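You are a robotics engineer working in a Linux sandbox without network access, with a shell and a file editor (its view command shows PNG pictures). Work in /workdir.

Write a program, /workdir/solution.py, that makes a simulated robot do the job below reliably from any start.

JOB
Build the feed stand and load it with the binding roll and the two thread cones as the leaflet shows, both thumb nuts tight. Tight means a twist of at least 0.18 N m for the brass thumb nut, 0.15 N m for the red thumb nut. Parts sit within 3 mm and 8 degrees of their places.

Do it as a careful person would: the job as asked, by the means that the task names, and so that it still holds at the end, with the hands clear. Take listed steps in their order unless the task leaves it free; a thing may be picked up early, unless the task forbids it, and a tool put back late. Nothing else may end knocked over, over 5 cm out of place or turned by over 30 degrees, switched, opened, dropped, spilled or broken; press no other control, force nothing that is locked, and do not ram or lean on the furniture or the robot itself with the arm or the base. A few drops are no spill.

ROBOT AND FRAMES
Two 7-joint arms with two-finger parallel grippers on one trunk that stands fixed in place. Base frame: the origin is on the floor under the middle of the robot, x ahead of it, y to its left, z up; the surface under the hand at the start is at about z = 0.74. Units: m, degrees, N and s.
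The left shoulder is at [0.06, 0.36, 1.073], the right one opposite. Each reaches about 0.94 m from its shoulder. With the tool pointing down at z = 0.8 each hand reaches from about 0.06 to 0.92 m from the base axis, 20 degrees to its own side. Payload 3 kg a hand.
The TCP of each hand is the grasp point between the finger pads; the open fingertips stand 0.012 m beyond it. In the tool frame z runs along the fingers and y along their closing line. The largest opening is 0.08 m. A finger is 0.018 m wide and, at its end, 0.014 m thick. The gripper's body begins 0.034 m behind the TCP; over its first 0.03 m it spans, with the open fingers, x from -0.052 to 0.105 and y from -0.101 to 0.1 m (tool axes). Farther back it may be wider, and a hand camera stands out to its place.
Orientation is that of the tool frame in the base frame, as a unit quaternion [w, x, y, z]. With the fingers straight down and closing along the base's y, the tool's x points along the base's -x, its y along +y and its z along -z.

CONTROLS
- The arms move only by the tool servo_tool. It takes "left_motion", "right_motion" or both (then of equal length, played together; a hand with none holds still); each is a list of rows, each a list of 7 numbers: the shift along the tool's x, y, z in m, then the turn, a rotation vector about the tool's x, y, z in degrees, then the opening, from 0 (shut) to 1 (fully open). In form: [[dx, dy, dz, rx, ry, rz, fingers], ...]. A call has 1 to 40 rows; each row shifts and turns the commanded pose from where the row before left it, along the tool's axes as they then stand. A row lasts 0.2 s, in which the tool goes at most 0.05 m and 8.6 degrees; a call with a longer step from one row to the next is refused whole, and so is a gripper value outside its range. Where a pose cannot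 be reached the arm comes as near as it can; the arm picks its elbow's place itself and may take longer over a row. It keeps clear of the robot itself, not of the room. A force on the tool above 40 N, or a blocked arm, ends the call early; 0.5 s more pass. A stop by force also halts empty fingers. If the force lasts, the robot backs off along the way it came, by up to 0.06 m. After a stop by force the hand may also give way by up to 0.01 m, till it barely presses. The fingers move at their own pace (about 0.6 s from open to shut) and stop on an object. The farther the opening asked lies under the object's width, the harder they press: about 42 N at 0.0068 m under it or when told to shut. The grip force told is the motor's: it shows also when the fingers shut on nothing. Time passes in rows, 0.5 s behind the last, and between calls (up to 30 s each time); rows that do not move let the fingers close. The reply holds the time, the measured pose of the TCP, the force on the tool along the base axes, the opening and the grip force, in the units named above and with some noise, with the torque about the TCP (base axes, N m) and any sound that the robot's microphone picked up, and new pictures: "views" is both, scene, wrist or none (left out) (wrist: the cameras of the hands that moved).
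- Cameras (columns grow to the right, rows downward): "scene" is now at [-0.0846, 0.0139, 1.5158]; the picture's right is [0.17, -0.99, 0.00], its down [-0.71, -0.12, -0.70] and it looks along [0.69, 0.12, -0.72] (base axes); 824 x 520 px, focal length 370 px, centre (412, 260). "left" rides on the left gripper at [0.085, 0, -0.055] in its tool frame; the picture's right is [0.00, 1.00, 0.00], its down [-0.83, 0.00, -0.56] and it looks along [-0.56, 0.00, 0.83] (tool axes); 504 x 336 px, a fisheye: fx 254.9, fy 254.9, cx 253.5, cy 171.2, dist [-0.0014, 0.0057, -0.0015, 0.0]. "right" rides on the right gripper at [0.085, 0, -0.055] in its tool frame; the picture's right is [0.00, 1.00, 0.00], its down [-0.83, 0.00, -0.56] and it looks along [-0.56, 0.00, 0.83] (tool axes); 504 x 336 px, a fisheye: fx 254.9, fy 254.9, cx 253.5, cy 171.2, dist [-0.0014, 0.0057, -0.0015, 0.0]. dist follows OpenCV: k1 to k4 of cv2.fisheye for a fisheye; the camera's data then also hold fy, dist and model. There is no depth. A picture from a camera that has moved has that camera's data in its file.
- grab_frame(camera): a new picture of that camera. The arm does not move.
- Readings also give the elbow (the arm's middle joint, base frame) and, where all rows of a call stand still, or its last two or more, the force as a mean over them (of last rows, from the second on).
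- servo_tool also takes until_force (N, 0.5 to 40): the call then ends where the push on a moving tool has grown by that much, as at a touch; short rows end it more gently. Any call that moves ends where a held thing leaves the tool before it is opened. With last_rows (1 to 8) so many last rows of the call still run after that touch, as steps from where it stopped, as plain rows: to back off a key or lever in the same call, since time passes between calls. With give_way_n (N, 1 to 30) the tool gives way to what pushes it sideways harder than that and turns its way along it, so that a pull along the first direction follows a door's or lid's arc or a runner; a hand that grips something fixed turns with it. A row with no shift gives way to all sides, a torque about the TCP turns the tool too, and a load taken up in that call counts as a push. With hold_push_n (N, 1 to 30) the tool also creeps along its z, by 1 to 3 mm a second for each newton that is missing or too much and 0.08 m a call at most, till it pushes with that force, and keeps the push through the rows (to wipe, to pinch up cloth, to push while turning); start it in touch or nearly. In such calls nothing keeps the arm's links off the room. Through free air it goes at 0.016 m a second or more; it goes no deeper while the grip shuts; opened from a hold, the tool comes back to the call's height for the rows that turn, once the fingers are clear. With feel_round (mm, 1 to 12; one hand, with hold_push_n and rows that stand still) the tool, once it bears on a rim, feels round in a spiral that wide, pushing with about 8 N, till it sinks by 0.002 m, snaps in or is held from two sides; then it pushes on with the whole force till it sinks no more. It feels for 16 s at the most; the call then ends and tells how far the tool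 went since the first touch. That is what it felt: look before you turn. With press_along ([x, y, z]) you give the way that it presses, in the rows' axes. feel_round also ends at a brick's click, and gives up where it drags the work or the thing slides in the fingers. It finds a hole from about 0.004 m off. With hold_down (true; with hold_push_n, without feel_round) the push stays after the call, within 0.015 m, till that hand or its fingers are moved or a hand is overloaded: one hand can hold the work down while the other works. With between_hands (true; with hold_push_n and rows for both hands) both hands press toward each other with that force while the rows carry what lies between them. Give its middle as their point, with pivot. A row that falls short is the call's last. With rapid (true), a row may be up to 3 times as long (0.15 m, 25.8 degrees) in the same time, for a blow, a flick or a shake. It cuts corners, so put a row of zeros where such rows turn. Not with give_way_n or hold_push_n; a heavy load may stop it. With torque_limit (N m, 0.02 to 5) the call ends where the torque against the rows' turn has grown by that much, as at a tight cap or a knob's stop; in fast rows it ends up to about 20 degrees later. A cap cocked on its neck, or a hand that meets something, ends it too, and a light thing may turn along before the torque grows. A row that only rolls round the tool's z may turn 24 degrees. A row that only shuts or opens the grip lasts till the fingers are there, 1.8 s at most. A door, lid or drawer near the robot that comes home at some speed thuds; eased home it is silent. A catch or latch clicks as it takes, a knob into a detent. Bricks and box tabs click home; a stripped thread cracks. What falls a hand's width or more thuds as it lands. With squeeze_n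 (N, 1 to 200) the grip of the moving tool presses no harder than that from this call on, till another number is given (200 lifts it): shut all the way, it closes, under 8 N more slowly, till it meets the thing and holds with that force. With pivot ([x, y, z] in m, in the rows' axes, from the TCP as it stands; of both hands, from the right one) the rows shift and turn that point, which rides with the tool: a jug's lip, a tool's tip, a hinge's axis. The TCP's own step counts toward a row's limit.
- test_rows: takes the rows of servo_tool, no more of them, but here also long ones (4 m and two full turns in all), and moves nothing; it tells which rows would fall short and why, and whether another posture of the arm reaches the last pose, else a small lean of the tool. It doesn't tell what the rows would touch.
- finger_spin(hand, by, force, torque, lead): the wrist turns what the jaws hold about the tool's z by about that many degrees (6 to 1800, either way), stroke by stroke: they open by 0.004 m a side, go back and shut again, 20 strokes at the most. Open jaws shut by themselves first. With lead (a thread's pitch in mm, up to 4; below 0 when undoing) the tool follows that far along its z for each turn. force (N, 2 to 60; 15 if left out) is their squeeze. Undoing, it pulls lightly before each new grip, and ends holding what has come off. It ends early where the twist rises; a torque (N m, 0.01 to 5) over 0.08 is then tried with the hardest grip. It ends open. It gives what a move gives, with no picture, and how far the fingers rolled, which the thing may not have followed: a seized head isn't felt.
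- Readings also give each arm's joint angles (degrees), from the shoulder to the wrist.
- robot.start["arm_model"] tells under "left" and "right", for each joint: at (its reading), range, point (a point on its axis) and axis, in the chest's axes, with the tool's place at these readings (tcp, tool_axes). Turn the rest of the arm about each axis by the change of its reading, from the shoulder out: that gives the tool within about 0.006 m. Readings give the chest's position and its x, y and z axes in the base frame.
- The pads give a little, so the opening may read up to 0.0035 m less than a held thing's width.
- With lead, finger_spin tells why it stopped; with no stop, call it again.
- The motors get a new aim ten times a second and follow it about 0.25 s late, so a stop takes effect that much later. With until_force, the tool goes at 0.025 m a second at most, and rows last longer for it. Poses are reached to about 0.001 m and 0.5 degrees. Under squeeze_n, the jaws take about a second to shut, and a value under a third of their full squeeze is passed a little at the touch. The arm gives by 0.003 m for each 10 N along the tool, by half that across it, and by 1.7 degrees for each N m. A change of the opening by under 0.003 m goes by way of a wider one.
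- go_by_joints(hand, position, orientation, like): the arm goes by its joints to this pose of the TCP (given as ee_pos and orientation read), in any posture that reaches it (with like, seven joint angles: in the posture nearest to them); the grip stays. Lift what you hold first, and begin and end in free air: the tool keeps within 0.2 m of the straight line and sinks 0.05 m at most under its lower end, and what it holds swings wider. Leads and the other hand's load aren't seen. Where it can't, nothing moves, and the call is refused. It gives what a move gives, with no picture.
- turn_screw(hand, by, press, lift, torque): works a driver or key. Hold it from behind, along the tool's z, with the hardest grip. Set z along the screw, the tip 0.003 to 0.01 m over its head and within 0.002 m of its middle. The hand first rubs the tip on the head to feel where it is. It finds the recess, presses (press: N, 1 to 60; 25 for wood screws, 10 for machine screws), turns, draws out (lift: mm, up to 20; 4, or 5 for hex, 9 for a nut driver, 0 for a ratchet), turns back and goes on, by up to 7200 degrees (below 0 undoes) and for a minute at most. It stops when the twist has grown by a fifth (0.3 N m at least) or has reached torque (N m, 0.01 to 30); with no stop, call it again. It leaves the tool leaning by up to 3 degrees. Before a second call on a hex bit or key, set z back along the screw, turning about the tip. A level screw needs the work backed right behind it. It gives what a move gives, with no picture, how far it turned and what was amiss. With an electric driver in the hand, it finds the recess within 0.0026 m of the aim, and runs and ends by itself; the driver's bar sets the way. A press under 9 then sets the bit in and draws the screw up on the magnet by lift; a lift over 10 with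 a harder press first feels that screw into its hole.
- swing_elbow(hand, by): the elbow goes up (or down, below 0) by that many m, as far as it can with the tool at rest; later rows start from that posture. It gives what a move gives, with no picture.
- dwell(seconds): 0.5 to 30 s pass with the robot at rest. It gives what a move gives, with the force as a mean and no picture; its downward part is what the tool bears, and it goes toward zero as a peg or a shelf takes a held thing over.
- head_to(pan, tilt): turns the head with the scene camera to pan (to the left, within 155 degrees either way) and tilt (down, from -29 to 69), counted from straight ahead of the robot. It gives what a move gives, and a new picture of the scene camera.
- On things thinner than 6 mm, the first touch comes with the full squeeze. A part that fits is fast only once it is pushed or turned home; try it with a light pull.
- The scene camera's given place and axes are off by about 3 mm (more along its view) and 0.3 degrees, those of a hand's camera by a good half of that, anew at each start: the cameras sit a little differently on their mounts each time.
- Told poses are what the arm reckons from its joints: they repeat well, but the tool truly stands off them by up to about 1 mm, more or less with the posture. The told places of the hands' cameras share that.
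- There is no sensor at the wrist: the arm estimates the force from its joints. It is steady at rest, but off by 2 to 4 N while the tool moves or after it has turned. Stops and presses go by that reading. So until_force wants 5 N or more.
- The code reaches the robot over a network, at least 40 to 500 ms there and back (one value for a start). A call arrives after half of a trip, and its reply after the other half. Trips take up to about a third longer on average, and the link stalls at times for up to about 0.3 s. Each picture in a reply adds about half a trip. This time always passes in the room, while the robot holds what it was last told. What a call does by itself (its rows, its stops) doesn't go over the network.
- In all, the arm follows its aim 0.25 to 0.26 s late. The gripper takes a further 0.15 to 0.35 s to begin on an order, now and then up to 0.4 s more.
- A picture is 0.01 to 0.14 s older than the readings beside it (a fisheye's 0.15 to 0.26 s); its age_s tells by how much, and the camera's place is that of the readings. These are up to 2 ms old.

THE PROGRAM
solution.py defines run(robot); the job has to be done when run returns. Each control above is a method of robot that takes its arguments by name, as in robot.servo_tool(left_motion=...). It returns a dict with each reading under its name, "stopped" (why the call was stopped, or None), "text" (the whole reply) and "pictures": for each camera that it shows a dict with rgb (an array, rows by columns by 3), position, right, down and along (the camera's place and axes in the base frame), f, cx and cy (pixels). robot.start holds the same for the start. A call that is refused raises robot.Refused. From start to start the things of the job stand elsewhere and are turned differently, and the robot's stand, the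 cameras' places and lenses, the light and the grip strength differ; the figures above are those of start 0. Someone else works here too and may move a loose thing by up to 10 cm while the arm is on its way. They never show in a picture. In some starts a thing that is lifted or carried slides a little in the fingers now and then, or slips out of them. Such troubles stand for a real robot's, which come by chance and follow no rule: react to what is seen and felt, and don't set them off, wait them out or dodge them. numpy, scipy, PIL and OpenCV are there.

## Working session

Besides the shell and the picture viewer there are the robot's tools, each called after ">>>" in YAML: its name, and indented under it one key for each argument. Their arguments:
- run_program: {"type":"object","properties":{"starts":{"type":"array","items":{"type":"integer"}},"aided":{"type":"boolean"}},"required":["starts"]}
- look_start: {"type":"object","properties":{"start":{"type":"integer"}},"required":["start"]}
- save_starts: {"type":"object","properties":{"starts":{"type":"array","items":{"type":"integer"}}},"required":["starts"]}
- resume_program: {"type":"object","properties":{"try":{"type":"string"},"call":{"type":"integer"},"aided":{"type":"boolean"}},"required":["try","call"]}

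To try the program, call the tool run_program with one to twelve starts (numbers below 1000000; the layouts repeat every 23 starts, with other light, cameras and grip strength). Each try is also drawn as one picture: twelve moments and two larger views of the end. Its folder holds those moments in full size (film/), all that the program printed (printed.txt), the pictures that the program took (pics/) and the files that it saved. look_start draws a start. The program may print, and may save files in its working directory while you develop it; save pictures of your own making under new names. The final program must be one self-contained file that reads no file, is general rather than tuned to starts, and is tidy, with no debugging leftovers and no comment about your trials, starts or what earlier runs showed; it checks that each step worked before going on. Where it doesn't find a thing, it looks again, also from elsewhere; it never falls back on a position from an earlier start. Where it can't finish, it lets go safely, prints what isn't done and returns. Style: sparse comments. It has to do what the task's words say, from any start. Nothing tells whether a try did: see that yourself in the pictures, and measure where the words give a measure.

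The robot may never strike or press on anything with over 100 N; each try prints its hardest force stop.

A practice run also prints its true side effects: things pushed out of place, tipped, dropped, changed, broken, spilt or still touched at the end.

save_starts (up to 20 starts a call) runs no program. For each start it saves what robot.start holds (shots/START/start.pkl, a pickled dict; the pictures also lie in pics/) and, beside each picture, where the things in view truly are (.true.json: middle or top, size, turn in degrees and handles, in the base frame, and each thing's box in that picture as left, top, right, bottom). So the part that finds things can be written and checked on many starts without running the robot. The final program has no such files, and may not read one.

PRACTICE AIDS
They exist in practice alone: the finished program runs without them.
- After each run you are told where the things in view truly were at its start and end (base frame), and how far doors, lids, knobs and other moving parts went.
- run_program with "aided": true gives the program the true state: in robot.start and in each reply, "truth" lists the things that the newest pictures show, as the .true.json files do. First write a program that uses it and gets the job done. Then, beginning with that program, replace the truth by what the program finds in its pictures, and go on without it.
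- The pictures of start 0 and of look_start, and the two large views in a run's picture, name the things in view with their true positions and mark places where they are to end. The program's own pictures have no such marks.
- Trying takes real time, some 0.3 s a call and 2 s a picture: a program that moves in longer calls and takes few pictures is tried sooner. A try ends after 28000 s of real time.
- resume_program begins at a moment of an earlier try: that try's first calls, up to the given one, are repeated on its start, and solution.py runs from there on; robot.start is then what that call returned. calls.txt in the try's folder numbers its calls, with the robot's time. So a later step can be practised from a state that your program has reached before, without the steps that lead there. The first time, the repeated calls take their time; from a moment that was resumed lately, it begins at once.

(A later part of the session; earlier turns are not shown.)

```bash
cd /workdir; cat src/e_arm.py src/f_plan.py
```

```text
# ---------------------------------------------------------------- arms

class Trouble(Exception):
    """A step did not go as planned."""


def packed(low, high, radius):
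    """Spheres that fill a box."""
    lines = [np.linspace(a + radius, b - radius, round((b - a - 2 * radius) / (1.4 * radius)) + 1) for a, b in zip(low, high)]
    return grid(*lines, [radius + 0.5])


HAND = np.vstack([packed((-22, -101, -54), (22, 101, -34), 10), packed((-28, -101, -106), (28, 101, -44), 22),
                  packed((-54, -19, -82), (-26, 19, -42), 12), packed((22, -21, -100), (108, 21, -40), 14),
                  grid([0], [0], [-140, -190, -240], [56])])
REST_JOINTS = [7, 2, -8, 114, 0, 64, -1]


def hand_beads(opening):
    z = np.array([9.5, 4, -2, -9, -16, -23, -30])
    inner, outer = np.interp(z, [-34, -6], [12, 0]) + 2.5, np.interp(z, [-24, -6, 12], [29, 16, 14]) - 2.5
    finger = [(x, opening / 2 + y, h, 2.5) for h, *ys in zip(z, inner, outer) for y in ys for x in (-6.5, 0, 6.5)]
    return np.vstack([finger, np.multiply(finger, [1, -1, 1, 1]), HAND])


def carried(tools, beads):
    places = beads[:, :3] @ tools[:, :3, :3].transpose(0, 2, 1) + tools[:, None, :3, 3]
    return np.dstack([places, np.broadcast_to(beads[:, 3], places.shape[:2])])


def tool_at(place, yaw=0.):
    return pose(place, turn(z=yaw) @ DOWN)


class Arm:
    def __init__(self, robot, side):
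        self.robot, self.side, self.sign = robot, side, 1 if side == 'left' else -1
        self.shoulder = np.array([60, 360 * self.sign, 1073.])
        self.rest = tool_at((590, 370 * self.sign, 1120))
        self.mount, self.mat_colour = np.eye(4), None
        self.held = self.hold = self.grip_width = None
        self.read(robot.start)
        self.opening = self.width

    def read(self, reply):
        self.reply, self.width = reply, 1000 * reply[self.side + '_opening']
        axes = Rotation.from_quat(np.roll(reply[self.side + '_orientation'], -1)).as_matrix()
        self.tool = pose(1000 * np.array(reply[self.side + '_ee_pos']), axes)
        self.force, self.joints = np.array(reply[self.side + '_ft_force']), reply[self.side + '_joint angles']
        if self.held:
            self.held.T = self.tool @ self.hold

    def posture(self, tools):
        """For an arm in one plane with the tool: wrist, direction of the forearm, last joint, and a cost of the reach."""
        along = tools[:, :3, 2]
        knuckle = tools[:, :3, 3] - 210 * along
        across = unit(np.cross(along, knuckle - self.shoulder))
        ahead = np.cross(across, along)
        wrist = knuckle - 88 * ahead
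        line, stretch = unit(wrist - self.shoulder), np.linalg.norm(wrist - self.shoulder, axis=1)
        droop = 0.211 + np.arccos(np.clip((stretch ** 2 + 393 ** 2 - 327 ** 2) / (2 * stretch * 393), -1, 1))[:, None]
        forearm = np.cos(droop) * line + np.sin(droop) * np.cross(line, across)
        roll = -np.degrees(np.arctan2(dot(ahead, tools[:, :3, 1]), -dot(ahead, tools[:, :3, 0])))
        roll = (roll + 45 * self.sign + 180) % 360 - 180
        bend = angle(line, along) - np.degrees(droop[:, 0]) - 20 * ramp(stretch, 680, 620)
        twist = angle(across, unit(np.cross(line, UP)))
        wound = abs(roll) + 25 * ramp(twist, 20, 55)
        over = -self.sign * tools[:, 1, 3]
        cost = (ramp(stretch, 675, 715) + ramp(bend, 15, 0) + ramp(twist, 15, 55) + ramp(wound, 100, 148) / 2
                + ramp(over, 120, 260))
        within = (stretch < 715) & (bend > 0) & (twist < 55) & (wound < 148) & (over < 260)
        return wrist, forearm, roll - 45 * self.sign, np.where(within, cost, np.inf)

    def beads(self, tools, opening):
        """Spheres round the hand, wrist, forearm and elbow at each of these poses. Rolling the hand swings the elbow."""
        wrist, forearm, roll, _ = self.posture(tools)
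        inward = self.sign * unit(np.cross(wrist - self.shoulder, -tools[:, :3, 2]))
        links = [np.c_[wrist - back * forearm + aside * inward, 66 + 25 * abs(inward[:, 2])]
                 for back, aside in grid([0, 70, 140, 210], [0, 68])]
        elbow = wrist - 384 * forearm
        elbow[:, 1] -= 0.003 * (elbow[:, 0] - self.shoulder[0]) * roll
        links.append(np.c_[elbow, np.full(len(tools), 115)])
        return np.hstack([carried(tools, hand_beads(opening)), np.stack(links, 1)])

    def coordinates(self, T):
        """Place, lean and yaw, with the yaw counted within the range of the last joint."""
        lean = swing(-UP, T[:3, 2])
        yaw = heading((turn(*-lean) @ T[:3, :3] @ DOWN)[:, 0])
        near = heading(T[:3, 3] - self.shoulder) + self.posture(T[None])[2][0]
        return np.r_[T[:3, 3], lean[:2], (yaw - near + 180) % 360 - 180 + near]

    def line(self, start, end, step=45.):
        a, b = self.coordinates(start), self.coordinates(end)
        count = int(max(np.linalg.norm((b - a)[:3]) / step, np.linalg.norm((b - a)[3:]) / 8)) + 1
        return [pose(q[:3], turn(*q[3:5]) @ turn(z=q[5]) @ DOWN) for q in np.linspace(a, b, count + 1)[1:]]

    def call(self, control, **arguments):
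        try:
            self.read(getattr(self.robot, control)(**arguments))
        except self.robot.Refused as reason:
            raise Trouble(f'the {self.side} arm refused a move: {reason}')

    def swivelled(self):
        """Whether the elbow has drifted round from where the last joint's angle would have it."""
        return abs(self.joints[2] + 0.18 * self.joints[6] - REST_JOINTS[2]) > 12

    def unswivel(self):
        self.call('go_by_joints', hand=self.side, position=list(self.rest[:3, 3] / 1000), orientation=[0, 0, 1, 0],
                  like=REST_JOINTS)
        log('follow', self, [self.rest], {})

    def follow(self, poses, views='none', **options):
        """Runs through the poses, one row each. Tells whether it got to the end without a stop."""
        while poses:
            part, poses = poses[:40], poses[40:]
            changes = [inverse(a) @ b for a, b in zip([self.tool] + part, part)]
            rows = [[*map(float, c[:3, 3] / 1000), *map(float, Rotation.from_matrix(c[:3, :3]).as_rotvec(degrees=True)),
                     float(np.clip(self.opening / 80, 0, 1))] for c in changes]
            self.call('servo_tool', **{self.side + '_motion': rows}, views='none' if poses else views, **options)
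            log('follow', self, part, options)
            if self.reply['stopped']:
                return False
        return True

    def move(self, *ends, step=45., look=False):
        """Goes through free air, and takes a picture at the end if asked to."""
        poses = []
        for start, end in zip((self.tool,) + ends, ends):
            poses += self.line(start, end, step) + [end]
        if not self.follow(poses + poses[-1:] * 2 * look, 'wrist' if look else 'none'):
            raise Trouble(f'the {self.side} arm was stopped: {self.reply["stopped"]}')
        if np.linalg.norm(self.tool[:3, 3] - ends[-1][:3, 3]) > 8:
            raise Trouble(f'the {self.side} arm fell short')
        return self.view(self.reply) if look else None

    def feel(self, end, step, force):
        """Goes slowly toward a pose until it touches something. Tells how much of the way is left."""
        self.follow(self.line(self.tool, end, step), until_force=force)
        return np.linalg.norm(self.tool[:3, 3] - end[:3, 3])

    def fingers(self, opening, **options):
        self.opening = opening
        self.follow([self.tool] * 3, **options)

    def view(self, reply):
        view = View(reply['pictures'][self.side], self.tool, self.width, self.mount, self.mat_colour)
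        self.mat_colour = view.mat_colour
        log('view', self, view)
        return view

# ---------------------------------------------------------------- planning

# Width between the fingers, squeeze, and grips: height on the part and how far it lies beyond the grasp point.
GRASPS = {
    'washer': (50, 15, [(2, 6), (3, 10.5)]), 'pad': (50.6, 12, [(4, 5), (5, 9.5)]), 'plate': (60, 20, [(4, 5), (5, 9.5)]),
    'white flange': (38, 25, [(9, 8), (11.5, 8.5)]), 'yellow flange': (30, 25, [(10, 6.5), (13, 8)]),
    'roller': (16, 20, [(19, 2)]), 'spring': (16, 12, [(8, 6)]), 'roll': (30, 40, [(25, 0)]),
    'brass nut': (31, 20, [(7, 8), (10, 9.5)]), 'red nut': (25, 20, [(6, 8), (8, 10)]),
    'pin': (8, 25, [(70, 0), (50, 9.5)]), 'mast': (12, 40, [(158, 0), (120, 6)]), 'guide': (20, 25, [(19, 2)]),
    'holder': (29, 20, [(33, 0), (29, 4), (36, 6)]), 'red cone': (37, 25, [(80, 0), (62, 0)]), 'black cone': (37, 25, [(80, 0), (62, 0)]),
}
PITCHES = (0, 10, 18, 26, 33, 39, 45, 53, 62, 70, 77, 90, 100, 110, 117, 124, 135)
FINGER_ROOM, HOVER, ROLL_WALL, ROLL_ASIDE = 11, 50, 33, 14

Grip = namedtuple('Grip', 'tool width cost')
Plan = namedtuple('Plan', 'cost arm thing grip tool goal')
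NO_PLAN = Plan(np.inf, *[None] * 5)


class Goal:
    """A place for a part, given in the frame of its host. The part meets its post `entry` above that place."""

    def __init__(self, host, offset, entry=0., kind='post'):
        self.host, self.offset, self.entry, self.kind = host, offset, entry, kind

    @property
    def T(self):
        return self.host.T @ self.offset if self.host else self.offset


def spins(thing):
    """The turns about its own axis that leave a part as it is."""
    step = {'guide': 360, 'mast': 90}.get(thing.name, 10)
    return np.array([pose(axes=turn(z=a)) for a in range(0, 360, step)])


def grips(thing):
    width, _, heights = GRASPS[thing.name]
    lying, found = 60 < tilt(thing.T) < 120, []
    for rank, (height, beyond) in enumerate(heights + [(thing.shape.height / 2, 8)] * int(lying)):
        for pitch, yaw in grid(sorted({*PITCHES, *np.negative(PITCHES)}), [0, 180] if thing.name == 'guide' else [0]):
            for aside in (-ROLL_WALL, ROLL_WALL) if thing.name == 'roll' else [0]:
                tool = pose(UP * height, turn(z=yaw) @ turn(y=pitch) @ DOWN) @ pose((0, aside, -beyond))
                if abs(abs(pitch) - tilt(thing.T)) < 58:
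                    found.append(Grip(tool, width, 0.3 * rank + abs(pitch) / 20 + 0.3 * (pitch != 0)))
    if lying and thing.shape.height < 60:
        found.append(Grip(pose(UP * thing.shape.height / 2, turn(x=90)) @ pose((0, 0, -4)), thing.shape.height, 3))
    return sorted(found, key=lambda grip: grip.cost)


def way_out(thing):
    return thing.T[:3, 2] if tilt(thing.T) < 60 else UP


def backed(tools, by):
    tools = tools.copy()
    tools[:, :3, 3] += by
    return tools


def crowding(gaps, least, enough):
    return np.where(gaps < least, np.inf, 3 * ramp(gaps, enough, least) ** 2)


class Planner:
    """Chooses arms, grips and ways that are in reach and touch nothing."""

    def __init__(self, bench, arms):
        self.bench, self.arms = bench, arms

    def gaps(self, beads, *but):
        walls = (self.bench.wall_distance(beads[..., :3]) - beads[..., 3]).min(-1)
        return np.minimum(self.bench.room(beads, self.bench.things(*but)), walls)

    def ground(self, beads):
        return (self.bench.ground_distance(beads[..., :3]) - beads[..., 3]).min(-1)

    def strain(self, arm, tools, opening, *but):
        """The cost of being at these poses."""
        beads = arm.beads(tools, opening)
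        return arm.posture(tools)[3] + crowding(self.gaps(beads, *but), 2.5, 12) + crowding(self.ground(beads), 1.5, 3)

    def picking(self, arm, thing, grip):
        """The cost and tool pose of the best way to take a thing with this grip."""
        tools, opening = thing.T @ spins(thing) @ grip.tool, grip.width + FINGER_ROOM
        costs = arm.posture(tools)[3]
        for back in (0, 12, 28, 50, 80):
            left = np.flatnonzero(costs < np.inf)
            if len(left):
                poses = backed(tools[left], back * way_out(thing))
                costs[left] = np.maximum(costs[left], self.strain(arm, poses, opening, thing))
                if thing.name != 'roll':
                    costs[left[self.bench.room(arm.beads(poses, opening), [thing]) < 1.2]] = np.inf
        return grip.cost + costs.min(), tools[costs.argmin()]

    def placing(self, arm, thing, tool, width, goal):
        """The cost, the part's pose from the goal, and the height to let go at, for a tool posed so on the part."""
        turns = spins(thing)
        if goal.kind == 'hub':
            toward = unit(tool[:3, 1] * dot(tool[:3, 1], tool[:3, 3]) * [1, 1, 0])
            turns = np.vstack([turns @ pose(3 * toward + side * ROLL_ASIDE * np.cross(UP, toward)) for side in (-1, 1)])
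        tools, opening = goal.T @ turns @ tool, width + FINGER_ROOM
        costs, heights = arm.posture(tools)[3], np.zeros(len(tools))
        if goal.kind == 'thread' and angle(tool[:3, 2], -UP) > 3:
            return np.inf, None, 0
        left, but = np.flatnonzero(costs < np.inf), [thing] + [self.bench.base] * (goal.kind == 'hub')
        while len(left):
            beads = arm.beads(backed(tools[left], heights[left, None] * UP), opening)
            short = np.maximum(2 - self.gaps(beads, *but), 0.5 - self.ground(beads))
            left, short = left[short > 0], short[short > 0]
            heights[left] += np.maximum(short, 1.5)
            costs[heights > max(goal.entry - 10, 0)] = np.inf
            left = left[costs[left] < np.inf]
        for back in (9, 25, 50, goal.entry + HOVER):
            left = np.flatnonzero(costs < np.inf)
            if len(left):
                poses = backed(tools[left], np.minimum(heights[left, None] + back, goal.entry + HOVER) * UP)
                costs[left] = np.maximum(costs[left], self.strain(arm, poses, opening, *but))
        if goal.kind == 'hub':
            costs += self.strain(arm, goal.T @ np.array([pusher(T[:3, 3], 60) for T in turns]), 60, thing)
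        if goal.kind == 'thread':
            costs += abs(arm.posture(tools)[2] + 45 * arm.sign - 120) / 60
        costs += heights / 30
        return costs.min(), turns[costs.argmin()], heights[costs.argmin()]

    def direct(self, thing, goal, picks, limit=np.inf):
        """The best plan that takes a thing to a goal in one go. picks keeps what was worked out for taking it."""
        best = NO_PLAN._replace(cost=limit)
        for k, grip in enumerate(grips(thing)):
            for arm in self.arms:
                if grip.cost < best.cost - 0.3:
                    if (arm, k) not in picks:
                        picks[arm, k] = self.picking(arm, thing, grip)
                    cost, tool = picks[arm, k]
                    if cost < best.cost:
                        cost += self.placing(arm, thing, grip.tool, grip.width, goal)[0]
                    if cost < best.cost:
                        best = Plan(cost, arm, thing, grip, tool, goal)
        return best if best.arm else NO_PLAN

    def spots(self, thing, toward):
        """Free places on the mat for a part, the best first."""
        bench = self.bench
        places = apply(bench.mat, grid(np.arange(-140, 101, 10), np.arange(-400, 401, 10), [MAT_TOP - TABLE_TOP]))
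        columns = bench.screens(thing)
        room = (np.linalg.norm(places[:, None, :2] - columns[:, :2], axis=2) - columns[:, 2]).min(1)
        room = np.minimum(room, box_distance(places, bench.base.T, [*-BASE_HALF, 0], [*BASE_HALF, 12])) - thing.shape.radius
        edge = np.array([bench.inside_mat(place)[0] for place in places]) - thing.shape.radius
        costs = crowding(room, 15, 50) + crowding(edge, 3, 20) + apart(places.T, toward) / 150
        for _ in range(5):
            if costs.min() < np.inf:
                place = places[costs.argmin()]
                yield Goal(None, pose(place, bench.mat[:3, :3]), kind='mat'), crowding(room[costs.argmin()], 15, 50)
                costs[apart(places.T, place) < 70] = np.inf

    def plan(self, thing, goal, depth=2):
        """The next move for a part: to its goal, or to a place from where it is easier to handle."""
        picks = {}
        best = self.direct(thing, goal, picks)
        detour = 8 if thing.name in ('pin', 'mast', 'guide', 'spring') else 2.5

        def better(stop, extra, depth):
            plan = self.direct(thing, stop, picks, best.cost - extra)
            if plan.arm:
                with self.bench.supposing({thing: stop.T}):
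                    plan = plan._replace(cost=plan.cost + extra + self.plan(thing, goal, depth).cost)
            return min(best, plan, key=first)

        if depth and best.cost > detour + 0.5:
            for stop, cost in self.spots(thing, goal.T[:3, 3]):
                best = better(stop, detour + cost, 0)
        if depth > 1 and best.cost > 14 and tilt(thing.T) > 60:
            for stop, cost in self.spots(thing, thing.middle - [280, 0, 0]):
                for yaw in (90, -90, 60, -60, 120, -120, 30, -30, 0):
                    T = thing.shape.rested(stop.T[:3, 3], turn(z=yaw) @ turn(y=90 + thing.shape.taper), MAT_TOP)
                    if best.cost > 19:
                        best = better(Goal(None, T, kind='mat'), detour + cost, 1)
        return best

    def graspable(self, thing, moves):
        """Whether a thing could be taken once parts had been moved to these poses, or away."""
        with self.bench.supposing(moves):
            return any(self.picking(arm, thing, grip)[0] < 5 + grip.cost for grip in grips(thing) for arm in self.arms)

    def aside(self, thing, needed, moves):
        """A plan that sets a thing down before the base so that the needed one can be taken."""
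        picks = {}
        for stop, _ in self.spots(thing, apply(self.bench.base.T, [-BASE_HALF[0] - 45, 0, 0])):
            plan = self.direct(thing, stop, picks)
            if plan.arm and self.graspable(needed, {**moves, thing: stop.T}):
                return plan
        return NO_PLAN

    def clearing(self, thing, loose):
        """A plan that moves one of the fewest parts that keep the hand from a thing."""
        away = {part: None for part in loose if apart(part.middle, thing.middle) < 300}
        if not self.graspable(thing, away):
            return NO_PLAN
        for part in sorted(away, key=lambda part: -apart(part.middle, thing.middle)):
            fewer = {other: None for other in away if other is not part}
            if self.graspable(thing, fewer):
                away = fewer
        return min([NO_PLAN] + [self.aside(part, thing, away) for part in away], key=first)

    def next_move(self, things, goal):
        """The move for one of these like parts, or first for a part that is in its way or would be shut in by it."""
        plan = min((self.plan(thing, goal) for thing in things), key=first)
        loose = [part for part in self.bench.parts if not part.seated and part.T is not None and part not in things]
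        if not plan.arm:
            return min((self.clearing(thing, loose) for thing in things), key=first)
        for part in loose if plan.goal is goal else ():
            if apart(part.middle, goal.T[:3, 3]) < 250 and not part.standing and not self.graspable(part, {plan.thing: goal.T}):
                rescue = self.aside(part, part, {plan.thing: goal.T})
                if rescue.arm:
                    return rescue
        return plan

    def lookout(self, arm, tool, out):
        """A pose from which the camera sees the place of a grasp from another side."""
        choices = grid([70, 110, 150], [70, -70, 40, -40, 0])
        tools = np.array([spun(shifted(tool, back * out), roll) for back, roll in choices])
        beads = arm.beads(tools, 80)
        costs = arm.posture(tools)[3] + crowding(self.gaps(beads), 2.5, 30) + (choices[:, 0] - abs(choices[:, 1])) / 40
        return tools[costs.argmin()]

    def route(self, arm, end):
        """The lowest arch to a pose that keeps clear of all that is known, and over any loose part."""
        start, best = arm.tool, (-np.inf, None)
        load = arm.held and np.c_[apply(arm.hold, arm.held.shape.edges[::5, :3]), np.ones(len(arm.held.shape.edges[::5]))]
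        near = apart(start[:3, 3], end[:3, 3]) < 40
        for height in np.arange(min(start[2, 3], end[2, 3]) - 30 * near, 1120, 15):
            corners = [raised(T, height - T[2, 3]) for T in (start, end) if height > T[2, 3] + 1] + [end]
            poses = np.array([start] + sum([arm.line(a, b, 20) for a, b in zip([start] + corners, corners)], []))
            beads = arm.beads(poses, max(arm.opening, arm.width))
            if arm.held:
                beads = np.hstack([beads, carried(poses, load)])
            away = np.minimum(*[apart(poses[:, :3, 3].T, T[:3, 3]) for T in (start, end)])
            if (beads[away > 30, :, 2] < 855).any() or np.isinf(arm.posture(poses)[3][away > 30]).any():
                continue
            gaps = self.gaps(beads, arm.held)
            spare = (gaps - np.minimum(min(gaps[0], gaps[-1], 20) - 1 + away, 20)).min()
            best = max(best, (spare, corners), key=first)
            if spare >= 0:
                break
        if best[0] < -14:
            raise Trouble(f'no clear way for the {arm.side} arm')
        return best[1]


def pusher(aside, distance):
    """The open hand, from the top of the hub, behind a roll that lies so far aside."""
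    return tool_at(distance * unit(aside * [1, 1, 0]) + UP * 16, heading(aside) + 180)
```

```bash
cd /workdir; cat src/g_eyes.py src/h_job.py
```

```text
# ---------------------------------------------------------------- looking

class Eyes:
    """Takes the pictures and keeps the bench up to date."""

    def __init__(self, bench, arms, planner):
        self.bench, self.arms, self.planner = bench, arms, planner

    def park(self, arm):
        if np.linalg.norm(arm.tool[:3, 3] - arm.rest[:3, 3]) > 20:
            arm.move(*self.planner.route(arm, arm.rest))
        if arm.swivelled():
            arm.unswivel()

    def travel(self, arm, end, look=False):
        for other in self.arms:
            if other is not arm or (not arm.held and arm.swivelled() and apart(arm.tool[:3, 3], end[:3, 3]) > 100):
                self.park(other)
        return arm.move(*self.planner.route(arm, end), look=look)

    def overview(self, arm, again=0):
        """High poses from which a hand sees its half of the table."""
        x, y, _ = self.bench.base.T[:3, 3]
        stops = [[(-115, 130, 0), (-115, 380, 0), (75, 330, -90), (75, 150, 70)],
                 [(-130, 260, 0), (-20, 380, 70), (60, 250, -30), (-20, 40, -140), (-60, 60, 60)]][again]
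        return [tool_at((x + dx, y + arm.sign * dy, 1020), arm.sign * yaw) for dx, dy, yaw in stops]

    def find_base(self, views):
        base, places = self.bench.base, grid(np.arange(450, 950, 5.), np.arange(-400, 500, 5.), [MAT_TOP + 12])
        blue = np.max([view.colour(view.project(places), BLUE) * view.shows(places) for view in views], 0)
        place = places[cv2.blur(blue.reshape(100, -1), (68, 30)).argmax()] - 12 * UP
        line, others = np.arange(-30, 31, 3.), self.bench.screens(base, *[part for part in self.bench.parts if part.seated])
        score, T = max((search(base.shape, pose(place, turn(z=a)), views, others, grid(line, line, [0]))
                        for a in range(-21, 22, 3)), key=first)
        T, _ = refine(base.shape, T, views, others, [5, 5, 1, 0.1, 0.1, 2], windows=(6, 4, 3, 2))
        score = likeness(base.shape, T, views, others)[0]
        log('base', T, score)
        return T if score > 0.4 else None

    def survey(self):
        """Finds the base, calibrates both cameras on it, and finds the mat and the parts."""
        bench, views, high = self.bench, [], []
        for arm in self.arms:
            arm.move(raised(arm.tool, max(0, 1020 - arm.tool[2, 3])), arm.rest)
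            arm.unswivel()
        for y in (150, 30, 280):
            views.append(self.arms[0].move(tool_at((560, y, 1020)), look=True))
            bench.base.T = self.find_base(views)
            if bench.base.T is not None:
                break
        else:
            raise Trouble('the base is not to be seen')
        for arm in self.arms:
            over = bench.base.T[:3, 3] * [1, 1, 0] + [0, 40 * arm.sign, 0]
            round_base = [tool_at(over + z * UP, heading(over - arm.shoulder) + arm.sign * yaw)
                          for z, yaw in ((990, 80), (905, 80), (905, 0), (905, -80), (905, -160))]
            views = [arm.move(T, look=True) for T in self.overview(arm) + round_base]
            arm.move(raised(arm.tool, 115), arm.rest)
            self.park(arm)
            bench.base.T, share = refine(bench.base.shape, bench.base.T, views, np.zeros((0, 5)), [5, 5, 1, 0.1, 0.1, 2],
                                         mount=arm.mount, windows=(8, 6, 4, 3, 2, 2, 1.5, 1.5))
            log('calibrated', arm, bench.base.T, share)
            high += views[:5]
        line = np.arange(-40, 41, 2.)
        _, T = search(SHAPES['mat'], raised(bench.base.T, TABLE_TOP - MAT_TOP), high, bench.screens(), grid(line, line, [0]))
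        bench.mat, _ = refine(SHAPES['mat'], T, high, bench.screens(), [5, 5, 0.1, 0, 0, 1])
        for part in bench.parts:
            score = bench.find(part, high)
            log('found', part, score)

    def seek(self, thing):
        """Looks for a part round the place where it was last, then all over the table."""
        rounds = [[(arm, T) for T in self.overview(arm, again)] for again in (0, 1) for arm in self.arms]
        if thing.last is not None:
            arm = min(self.arms, key=lambda arm: apart(arm.shoulder, thing.last))
            out = unit((thing.last - arm.shoulder) * [1, 1, 0])
            over = arm.shoulder + out * min(apart(arm.shoulder, thing.last) - 30, 740) - 93 * UP
            rounds.insert(0, [(arm, tool_at(over, heading(out) + arm.sign * yaw)) for yaw in (70, -20, -130)])
        views = []
        for stops in rounds:
            views += [self.travel(arm, T, look=True) for arm, T in stops]
            score = self.bench.find(thing, views)
            log('found', thing, score)
            if score:
                return
        raise Trouble(f'the {thing.name} is not to be found')

    def inspect(self, thing, views):
        """Measures a part that should be where it was. Tells whether it is."""
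        shape, others, line = thing.look, self.bench.screens(thing), np.arange(-4., 5)
        uneven = tilt(thing.T) > 3 or abs(self.bench.inside_mat(thing.middle)[0]) < shape.radius + 3
        lean = 4 if uneven else 1 if thing.name in ('pin', 'mast') else 0.4
        _, T = search(shape, thing.T, views, others, grid(line, line, [0]))
        T, share = refine(shape, T, views, others, [2, 2, 1 + lean / 4, lean, lean, 3])
        score = likeness(shape, T, views, others)[0]
        log('inspect', thing, T, views, score, share)
        if score > thing.fair:
            thing.T = T
        return score > thing.fair

    def inspect_hold(self, arm, view):
        """Measures how a part sits in the fingers. Tells by how much it has moved."""
        thing, tool = arm.held, arm.tool
        shape, others = thing.shape, self.bench.screens(thing)
        firm, _ = refine(shape, thing.T, [view], others, [0.6, 0.3, 0.6, 0.3, 0.7, 0.3], tool, windows=(3, 2, 1.5, 1.5))
        shifts = grid(np.arange(-8., 9), [0], np.arange(-8., 15)) @ tool[:3, :3].T
        _, slid = max((search(shape, tool @ pose(axes=turn(y=a)) @ arm.hold, [view], others, shifts)
                       for a in (0, -4, 4, -8, 8, -14, 14, -21, 21, -30, 30)), key=first)
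        slid, _ = refine(shape, slid, [view], others, [2, 0.5, 2, 1, 4, 1], tool)
        scores = [likeness(shape, T, [view], others)[0] for T in (firm, slid)]
        T = firm
        log('hold', arm, firm, slid, [view], scores)
        if max(scores) < 0.2:
            raise Trouble(f'the {thing.name} is not in the fingers as it should be')
        moved = np.linalg.norm(apply(T, shape.edges[:, :3]) - apply(thing.T, shape.edges[:, :3]), axis=1).max()
        thing.T, arm.hold = T, inverse(tool) @ T
        return moved

    def inspect_host(self, goal, views):
        """Measures the base, and the lean of the pin or mast that a part is to go on."""
        bench, host = self.bench, goal.host
        T, share = refine(bench.base.shape, bench.base.T, views, bench.screens(bench.base), [1.5, 1.5, 0.8, 0.1, 0.1, 0.3],
                          pose(goal.T[:3, 3]), windows=(6, 4, 3, 2, 1.5))
        log('host', bench.base, T, views, share)
        if share < 0.3:
            raise Trouble('the base is not where it was')
        bench.move_base(T)
        if host is not bench.base:
            T, share = refine(host.shape, host.T, views, bench.screens(host), [0.15, 0.15, 0.3, 0.8, 0.8, 1],
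                              raised(host.T, 10), windows=(6, 4, 3, 2, 1.5))
            log('host', host, T, views, share)
            if share > 0.3:
                bench.move_post(host, T)

    def height_on_post(self, thing, goal, views, heights):
        """The height over its goal at which a part is seen, of these or near them; None if it is not seen there."""
        shape, others = thing.shape, self.bench.screens(thing)
        line = np.arange(-1.5, 1.6, 0.75)
        start = goal.T @ pose(axes=goal.T[:3, :3].T @ thing.T[:3, :3]) if not shape.round else goal.T
        _, T = max((search(shape, raised(start, h), views, others, grid(line, line, line)) for h in heights), key=first)
        T = pose(goal.T[:3, 3] + goal.T[:3, 2] * (T[2, 3] - goal.T[2, 3]), T[:3, :3])
        T, share = refine(shape, T, views, others, [0.5, 0.5, 2, 0.8, 0.8, 2])
        score = likeness(shape, T, views, others)[0]
        log('onpost', thing, goal, T, views, score, share)
        if score < thing.fair:
            return None
        thing.T = T
        return T[2, 3] - goal.T[2, 3]

# ---------------------------------------------------------------- the job

# Each step: the part, its post, the height of its foot over the base's foot, and the height at which it meets the post.
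STEPS = [('roller', ROLLER_PIN, 12, 47), ('washer', SPINDLE, 12, 86), ('white flange', SPINDLE, 16, 86),
         ('roll', SPINDLE, 31, 86), ('yellow flange', SPINDLE, 44, 86), ('spring', SPINDLE, 61, 86),
         ('brass nut', SPINDLE, 78.3, 86),
         *[(name, socket, *heights) for name, *heights in (('pin', 12, 29.6), ('plate', 30, 96), ('pad', 33, 96), ('holder', 41, 96))
           for socket in SOCKETS],
         ('black cone', SOCKETS[0], 41, 96), ('red cone', SOCKETS[1], 41, 96),
         ('mast', MAST_SOCKET, 12, 42), ('guide', MAST_SOCKET, 161, 180), ('red nut', MAST_SOCKET, 183, 192.5)]
THREAD_PITCH = {'brass nut': 1.25, 'red nut': 1.0}
HUB_HEIGHT = 12


class Job:
    def __init__(self, robot):
        self.bench, self.arms = Bench(), [Arm(robot, side) for side in ('left', 'right')]
        self.planner = Planner(self.bench, self.arms)
        self.eyes = Eyes(self.bench, self.arms, self.planner)
        self.posts = {}

    def pick(self, plan):
        """Takes a part as planned, unless it turns out to lie otherwise."""
        arm, thing, eyes = plan.arm, plan.thing, self.eyes
        on_part, out = inverse(thing.T) @ plan.tool, way_out(thing)
        arm.opening, views = plan.grip.width + FINGER_ROOM, []
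        for lookout in (self.planner.lookout(arm, plan.tool, out), None):
            views.append(eyes.travel(arm, shifted(thing.T @ on_part, 28 * out) if lookout is None else lookout, look=True))
            if not eyes.inspect(thing, views):
                thing.lose()
                return False
            change = inverse(plan.tool) @ thing.T @ on_part
            if np.linalg.norm(change[:3, 3]) > 5 or tilt(change) > 6:
                return False
        tool = thing.T @ on_part
        arm.move(shifted(tool, 20 * out))
        if arm.feel(tool, 4, 10) > 2.5 and arm.feel(tool, 2, 10) > 2.5:
            raise Trouble(f'the fingers met something at the {thing.name}')
        arm.fingers(0, squeeze_n=GRASPS[thing.name][1])
        log('grip', arm, plan)
        if not -6 < arm.width - plan.grip.width < 4:
            raise Trouble(f'the fingers missed the {thing.name}')
        self.bench.lift(thing)
        arm.held, arm.grip_width = thing, plan.grip.width
        arm.hold = shifted(inverse(on_part), (inverse(arm.tool) @ tool)[:3, 3] * [1, 0, 1])
        arm.move(shifted(arm.tool, 45 * out), step=12)
        return True

    def lower(self, arm, goal):
        """Brings the held part onto its goal, down to where it can be let go."""
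        thing, views = arm.held, []
        for nudges in ([0], [0], [0, 90, 180, 270], [0, 45, 135, 225, 315], [0]):
            cost, spin, release = self.planner.placing(arm, thing, inverse(arm.hold), arm.grip_width, goal)
            if cost == np.inf:
                break

            def at(height, nudge=0):
                aside = turn(z=nudge) @ [1.3 * bool(nudge), 0, height]
                return goal.T @ pose(aside) @ spin @ inverse(arm.hold)

            views.append(self.eyes.travel(arm, at(goal.entry + HOVER), look=True))
            moved = self.eyes.inspect_hold(arm, views[-1])
            if goal.host:
                self.eyes.inspect_host(goal, views[-1:])
            if moved > 3:
                continue
            for nudge in nudges:
                arm.move(at(goal.entry + 5, nudge))
                log('aim', arm, goal)
                if not goal.host or goal.kind == 'thread':
                    left = arm.feel(at(goal.entry - 2, nudge), 1.2, 6)
                    log('touch', arm, left)
                    if left < 4.5:
                        return spin
                    continue
                left = arm.feel(at(goal.entry - 5, nudge), 1.2, 7)
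                log('entry', arm, left)
                if left < 2:
                    left = arm.feel(at(release + 4), 5, 9)
                    left = arm.feel(at(release - (release == 0)), 1.5, 8)
                    log('down', arm, left)
                    if left < 4:
                        return spin
                    break
        raise Trouble(f'the {thing.name} would not go to its place')

    def let_go(self, arm):
        arm.held = None
        arm.fingers(arm.grip_width + FINGER_ROOM)

    def put(self, arm, goal):
        thing = arm.held
        spin = self.lower(arm, goal)
        if goal.kind == 'thread':
            self.screw(arm, goal)
        else:
            self.let_go(arm)
        thing.T = goal.T @ spin
        clear = max(goal.T[2, 3] + goal.entry + 25 - (arm.tool @ arm.hold)[2, 3], 0) + 20
        arm.move(raised(arm.tool, 20), step=10)
        view = arm.move(raised(arm.tool, clear), look=True)
        if goal.kind == 'hub':
            goal, view = self.centre_roll(arm, thing, goal, spin[:3, 3])
        if not goal.host:
            if not self.eyes.inspect(thing, [view]):
                thing.lose()
            return
        height = self.eyes.height_on_post(thing, goal, [view], [0])
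        if height is None or abs(height) > 2.5:
            thing.lose()
            raise Trouble(f'the {thing.name} does not sit in its place')
        thing.seated, thing.host = True, goal.host

    def centre_roll(self, arm, roll, goal, aside):
        """Pushes the roll with two fingers till it drops over the hub."""
        arm.opening = 60
        self.eyes.travel(arm, raised(goal.T @ pusher(aside, 72), 60))
        arm.move(goal.T @ pusher(aside, 72), step=15)
        arm.feel(goal.T @ pusher(aside, 52), 3, 9)
        left = arm.feel(goal.T @ pusher(aside, 45), 1.2, 8)
        log('push', arm, left)
        view = arm.move(goal.T @ pusher(aside, 54), raised(goal.T @ pusher(aside, 54), 85), step=25, look=True)
        return Goal(goal.host, raised(goal.offset, -HUB_HEIGHT)), view

    def stroke(self, arm, start, squeeze, rate, count):
        """Grips, turns clockwise, lets go and winds back. The fingers slip once the nut holds against them."""
        arm.move(start)
        arm.fingers(0, squeeze_n=squeeze)
        gripped = arm.width > arm.grip_width - 6
        arm.follow([spun(arm.tool, rate * k) for k in range(1, count + 1)])
        log('stroke', arm, squeeze)
        self.let_go(arm)
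        back = int(rate * count / 20) + 1
        arm.follow([spun(arm.tool, -rate * count * k / back) for k in range(1, back + 1)])
        if not gripped:
            raise Trouble('the nut has left its post')

    def screw(self, arm, goal):
        """Runs the nut down with a light grip till it sinks no more, then tightens it with a firm one."""
        nut, pitch = arm.held, THREAD_PITCH[arm.held.name]
        axes, reach = arm.tool[:3, :3], arm.hold[2, 3]
        arm.held = None

        def at(height):
            return pose(goal.T[:3, 3] + goal.T[:3, 2] * (height + reach), axes)

        height = goal.entry
        for _ in range(9):
            for k in range(3):
                self.stroke(arm, at(max(height - (k + 0.5) * pitch * 2 / 3, 0)), 11, 20, 12)
            view = arm.move(at(height + 25), look=True)
            self.eyes.inspect_host(goal, [view])
            before, height = height, self.eyes.height_on_post(nut, goal, [view], np.arange(-1, goal.entry + 2, 2))
            log('height', height)
            if height is None:
                raise Trouble(f'the {nut.name} is not on its post')
            if before - height < 0.6 * pitch and height < 2:
                break
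        else:
            raise Trouble(f'the {nut.name} does not go down')
        for _ in range(2):
            self.stroke(arm, at(height), 34, 5, 14)

    def recover(self):
        """Frees the hands after a step has gone wrong."""
        for arm in self.arms:
            thing = arm.held
            if thing and arm.width > arm.grip_width - 6:
                arm.follow(arm.line(arm.tool, raised(arm.tool, 40), 15))
                self.put(arm, next(self.planner.spots(thing, arm.tool[:3, 3]))[0])
            elif apart(arm.tool[:3, 3], arm.rest[:3, 3]) > 20:
                if thing:
                    thing.lose()
                arm.held = None
                arm.fingers(min(max(arm.opening, arm.width + FINGER_ROOM), 80))
                arm.follow(arm.line(arm.tool, raised(arm.tool, max(30, 900 - arm.tool[2, 3])), 15))

    def goal(self, name, post, foot, entry):
        kind = 'hub' if name == 'roll' else 'thread' if name in THREAD_PITCH else 'post'
        if post in self.posts:
            return Goal(self.posts[post], pose(UP * (foot - 12)), entry - foot, kind)
        return Goal(self.bench.base, pose((*post, foot)), entry - foot, kind)

    def fit(self, name, post, foot, entry):
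        """Does one step of the leaflet."""
        goal = self.goal(name, post, foot, entry)
        things = [part for part in self.bench.parts if part.name == name and not part.seated]
        for _ in range(4):
            try:
                for thing in things:
                    if thing.T is None:
                        self.eyes.seek(thing)
                plan = self.planner.next_move(things, goal)
                log('plan', name, plan, goal)
                if not plan.arm:
                    things[0].lose()
                    raise Trouble(f'there is no way to take the {name}')
                if self.pick(plan):
                    self.put(plan.arm, plan.goal)
                if plan.thing.seated:
                    if name in ('pin', 'mast'):
                        self.posts[post] = plan.thing
                    return
            except Trouble as trouble:
                print(f'Trying again: {trouble}.')
                log('trouble', self)
                with suppress(Trouble):
                    self.recover()
        raise Trouble(f'the {name} could not be fitted')

    def build(self):
        steps = list(STEPS)
        try:
            self.eyes.survey()
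            while steps:
                self.fit(*steps[0])
                steps.pop(0)
            print('The feed stand is built and loaded, and both thumb nuts are tight.')
        except Trouble as trouble:
            print(f'Stopped: {trouble}. Not fitted: {", ".join(step[0] for step in steps)}.')
        for arm in self.arms:
            with suppress(Trouble):
                arm.move(raised(arm.tool, max(0, 1020 - arm.tool[2, 3])), arm.rest)


def run(robot):
    Job(robot).build()
```

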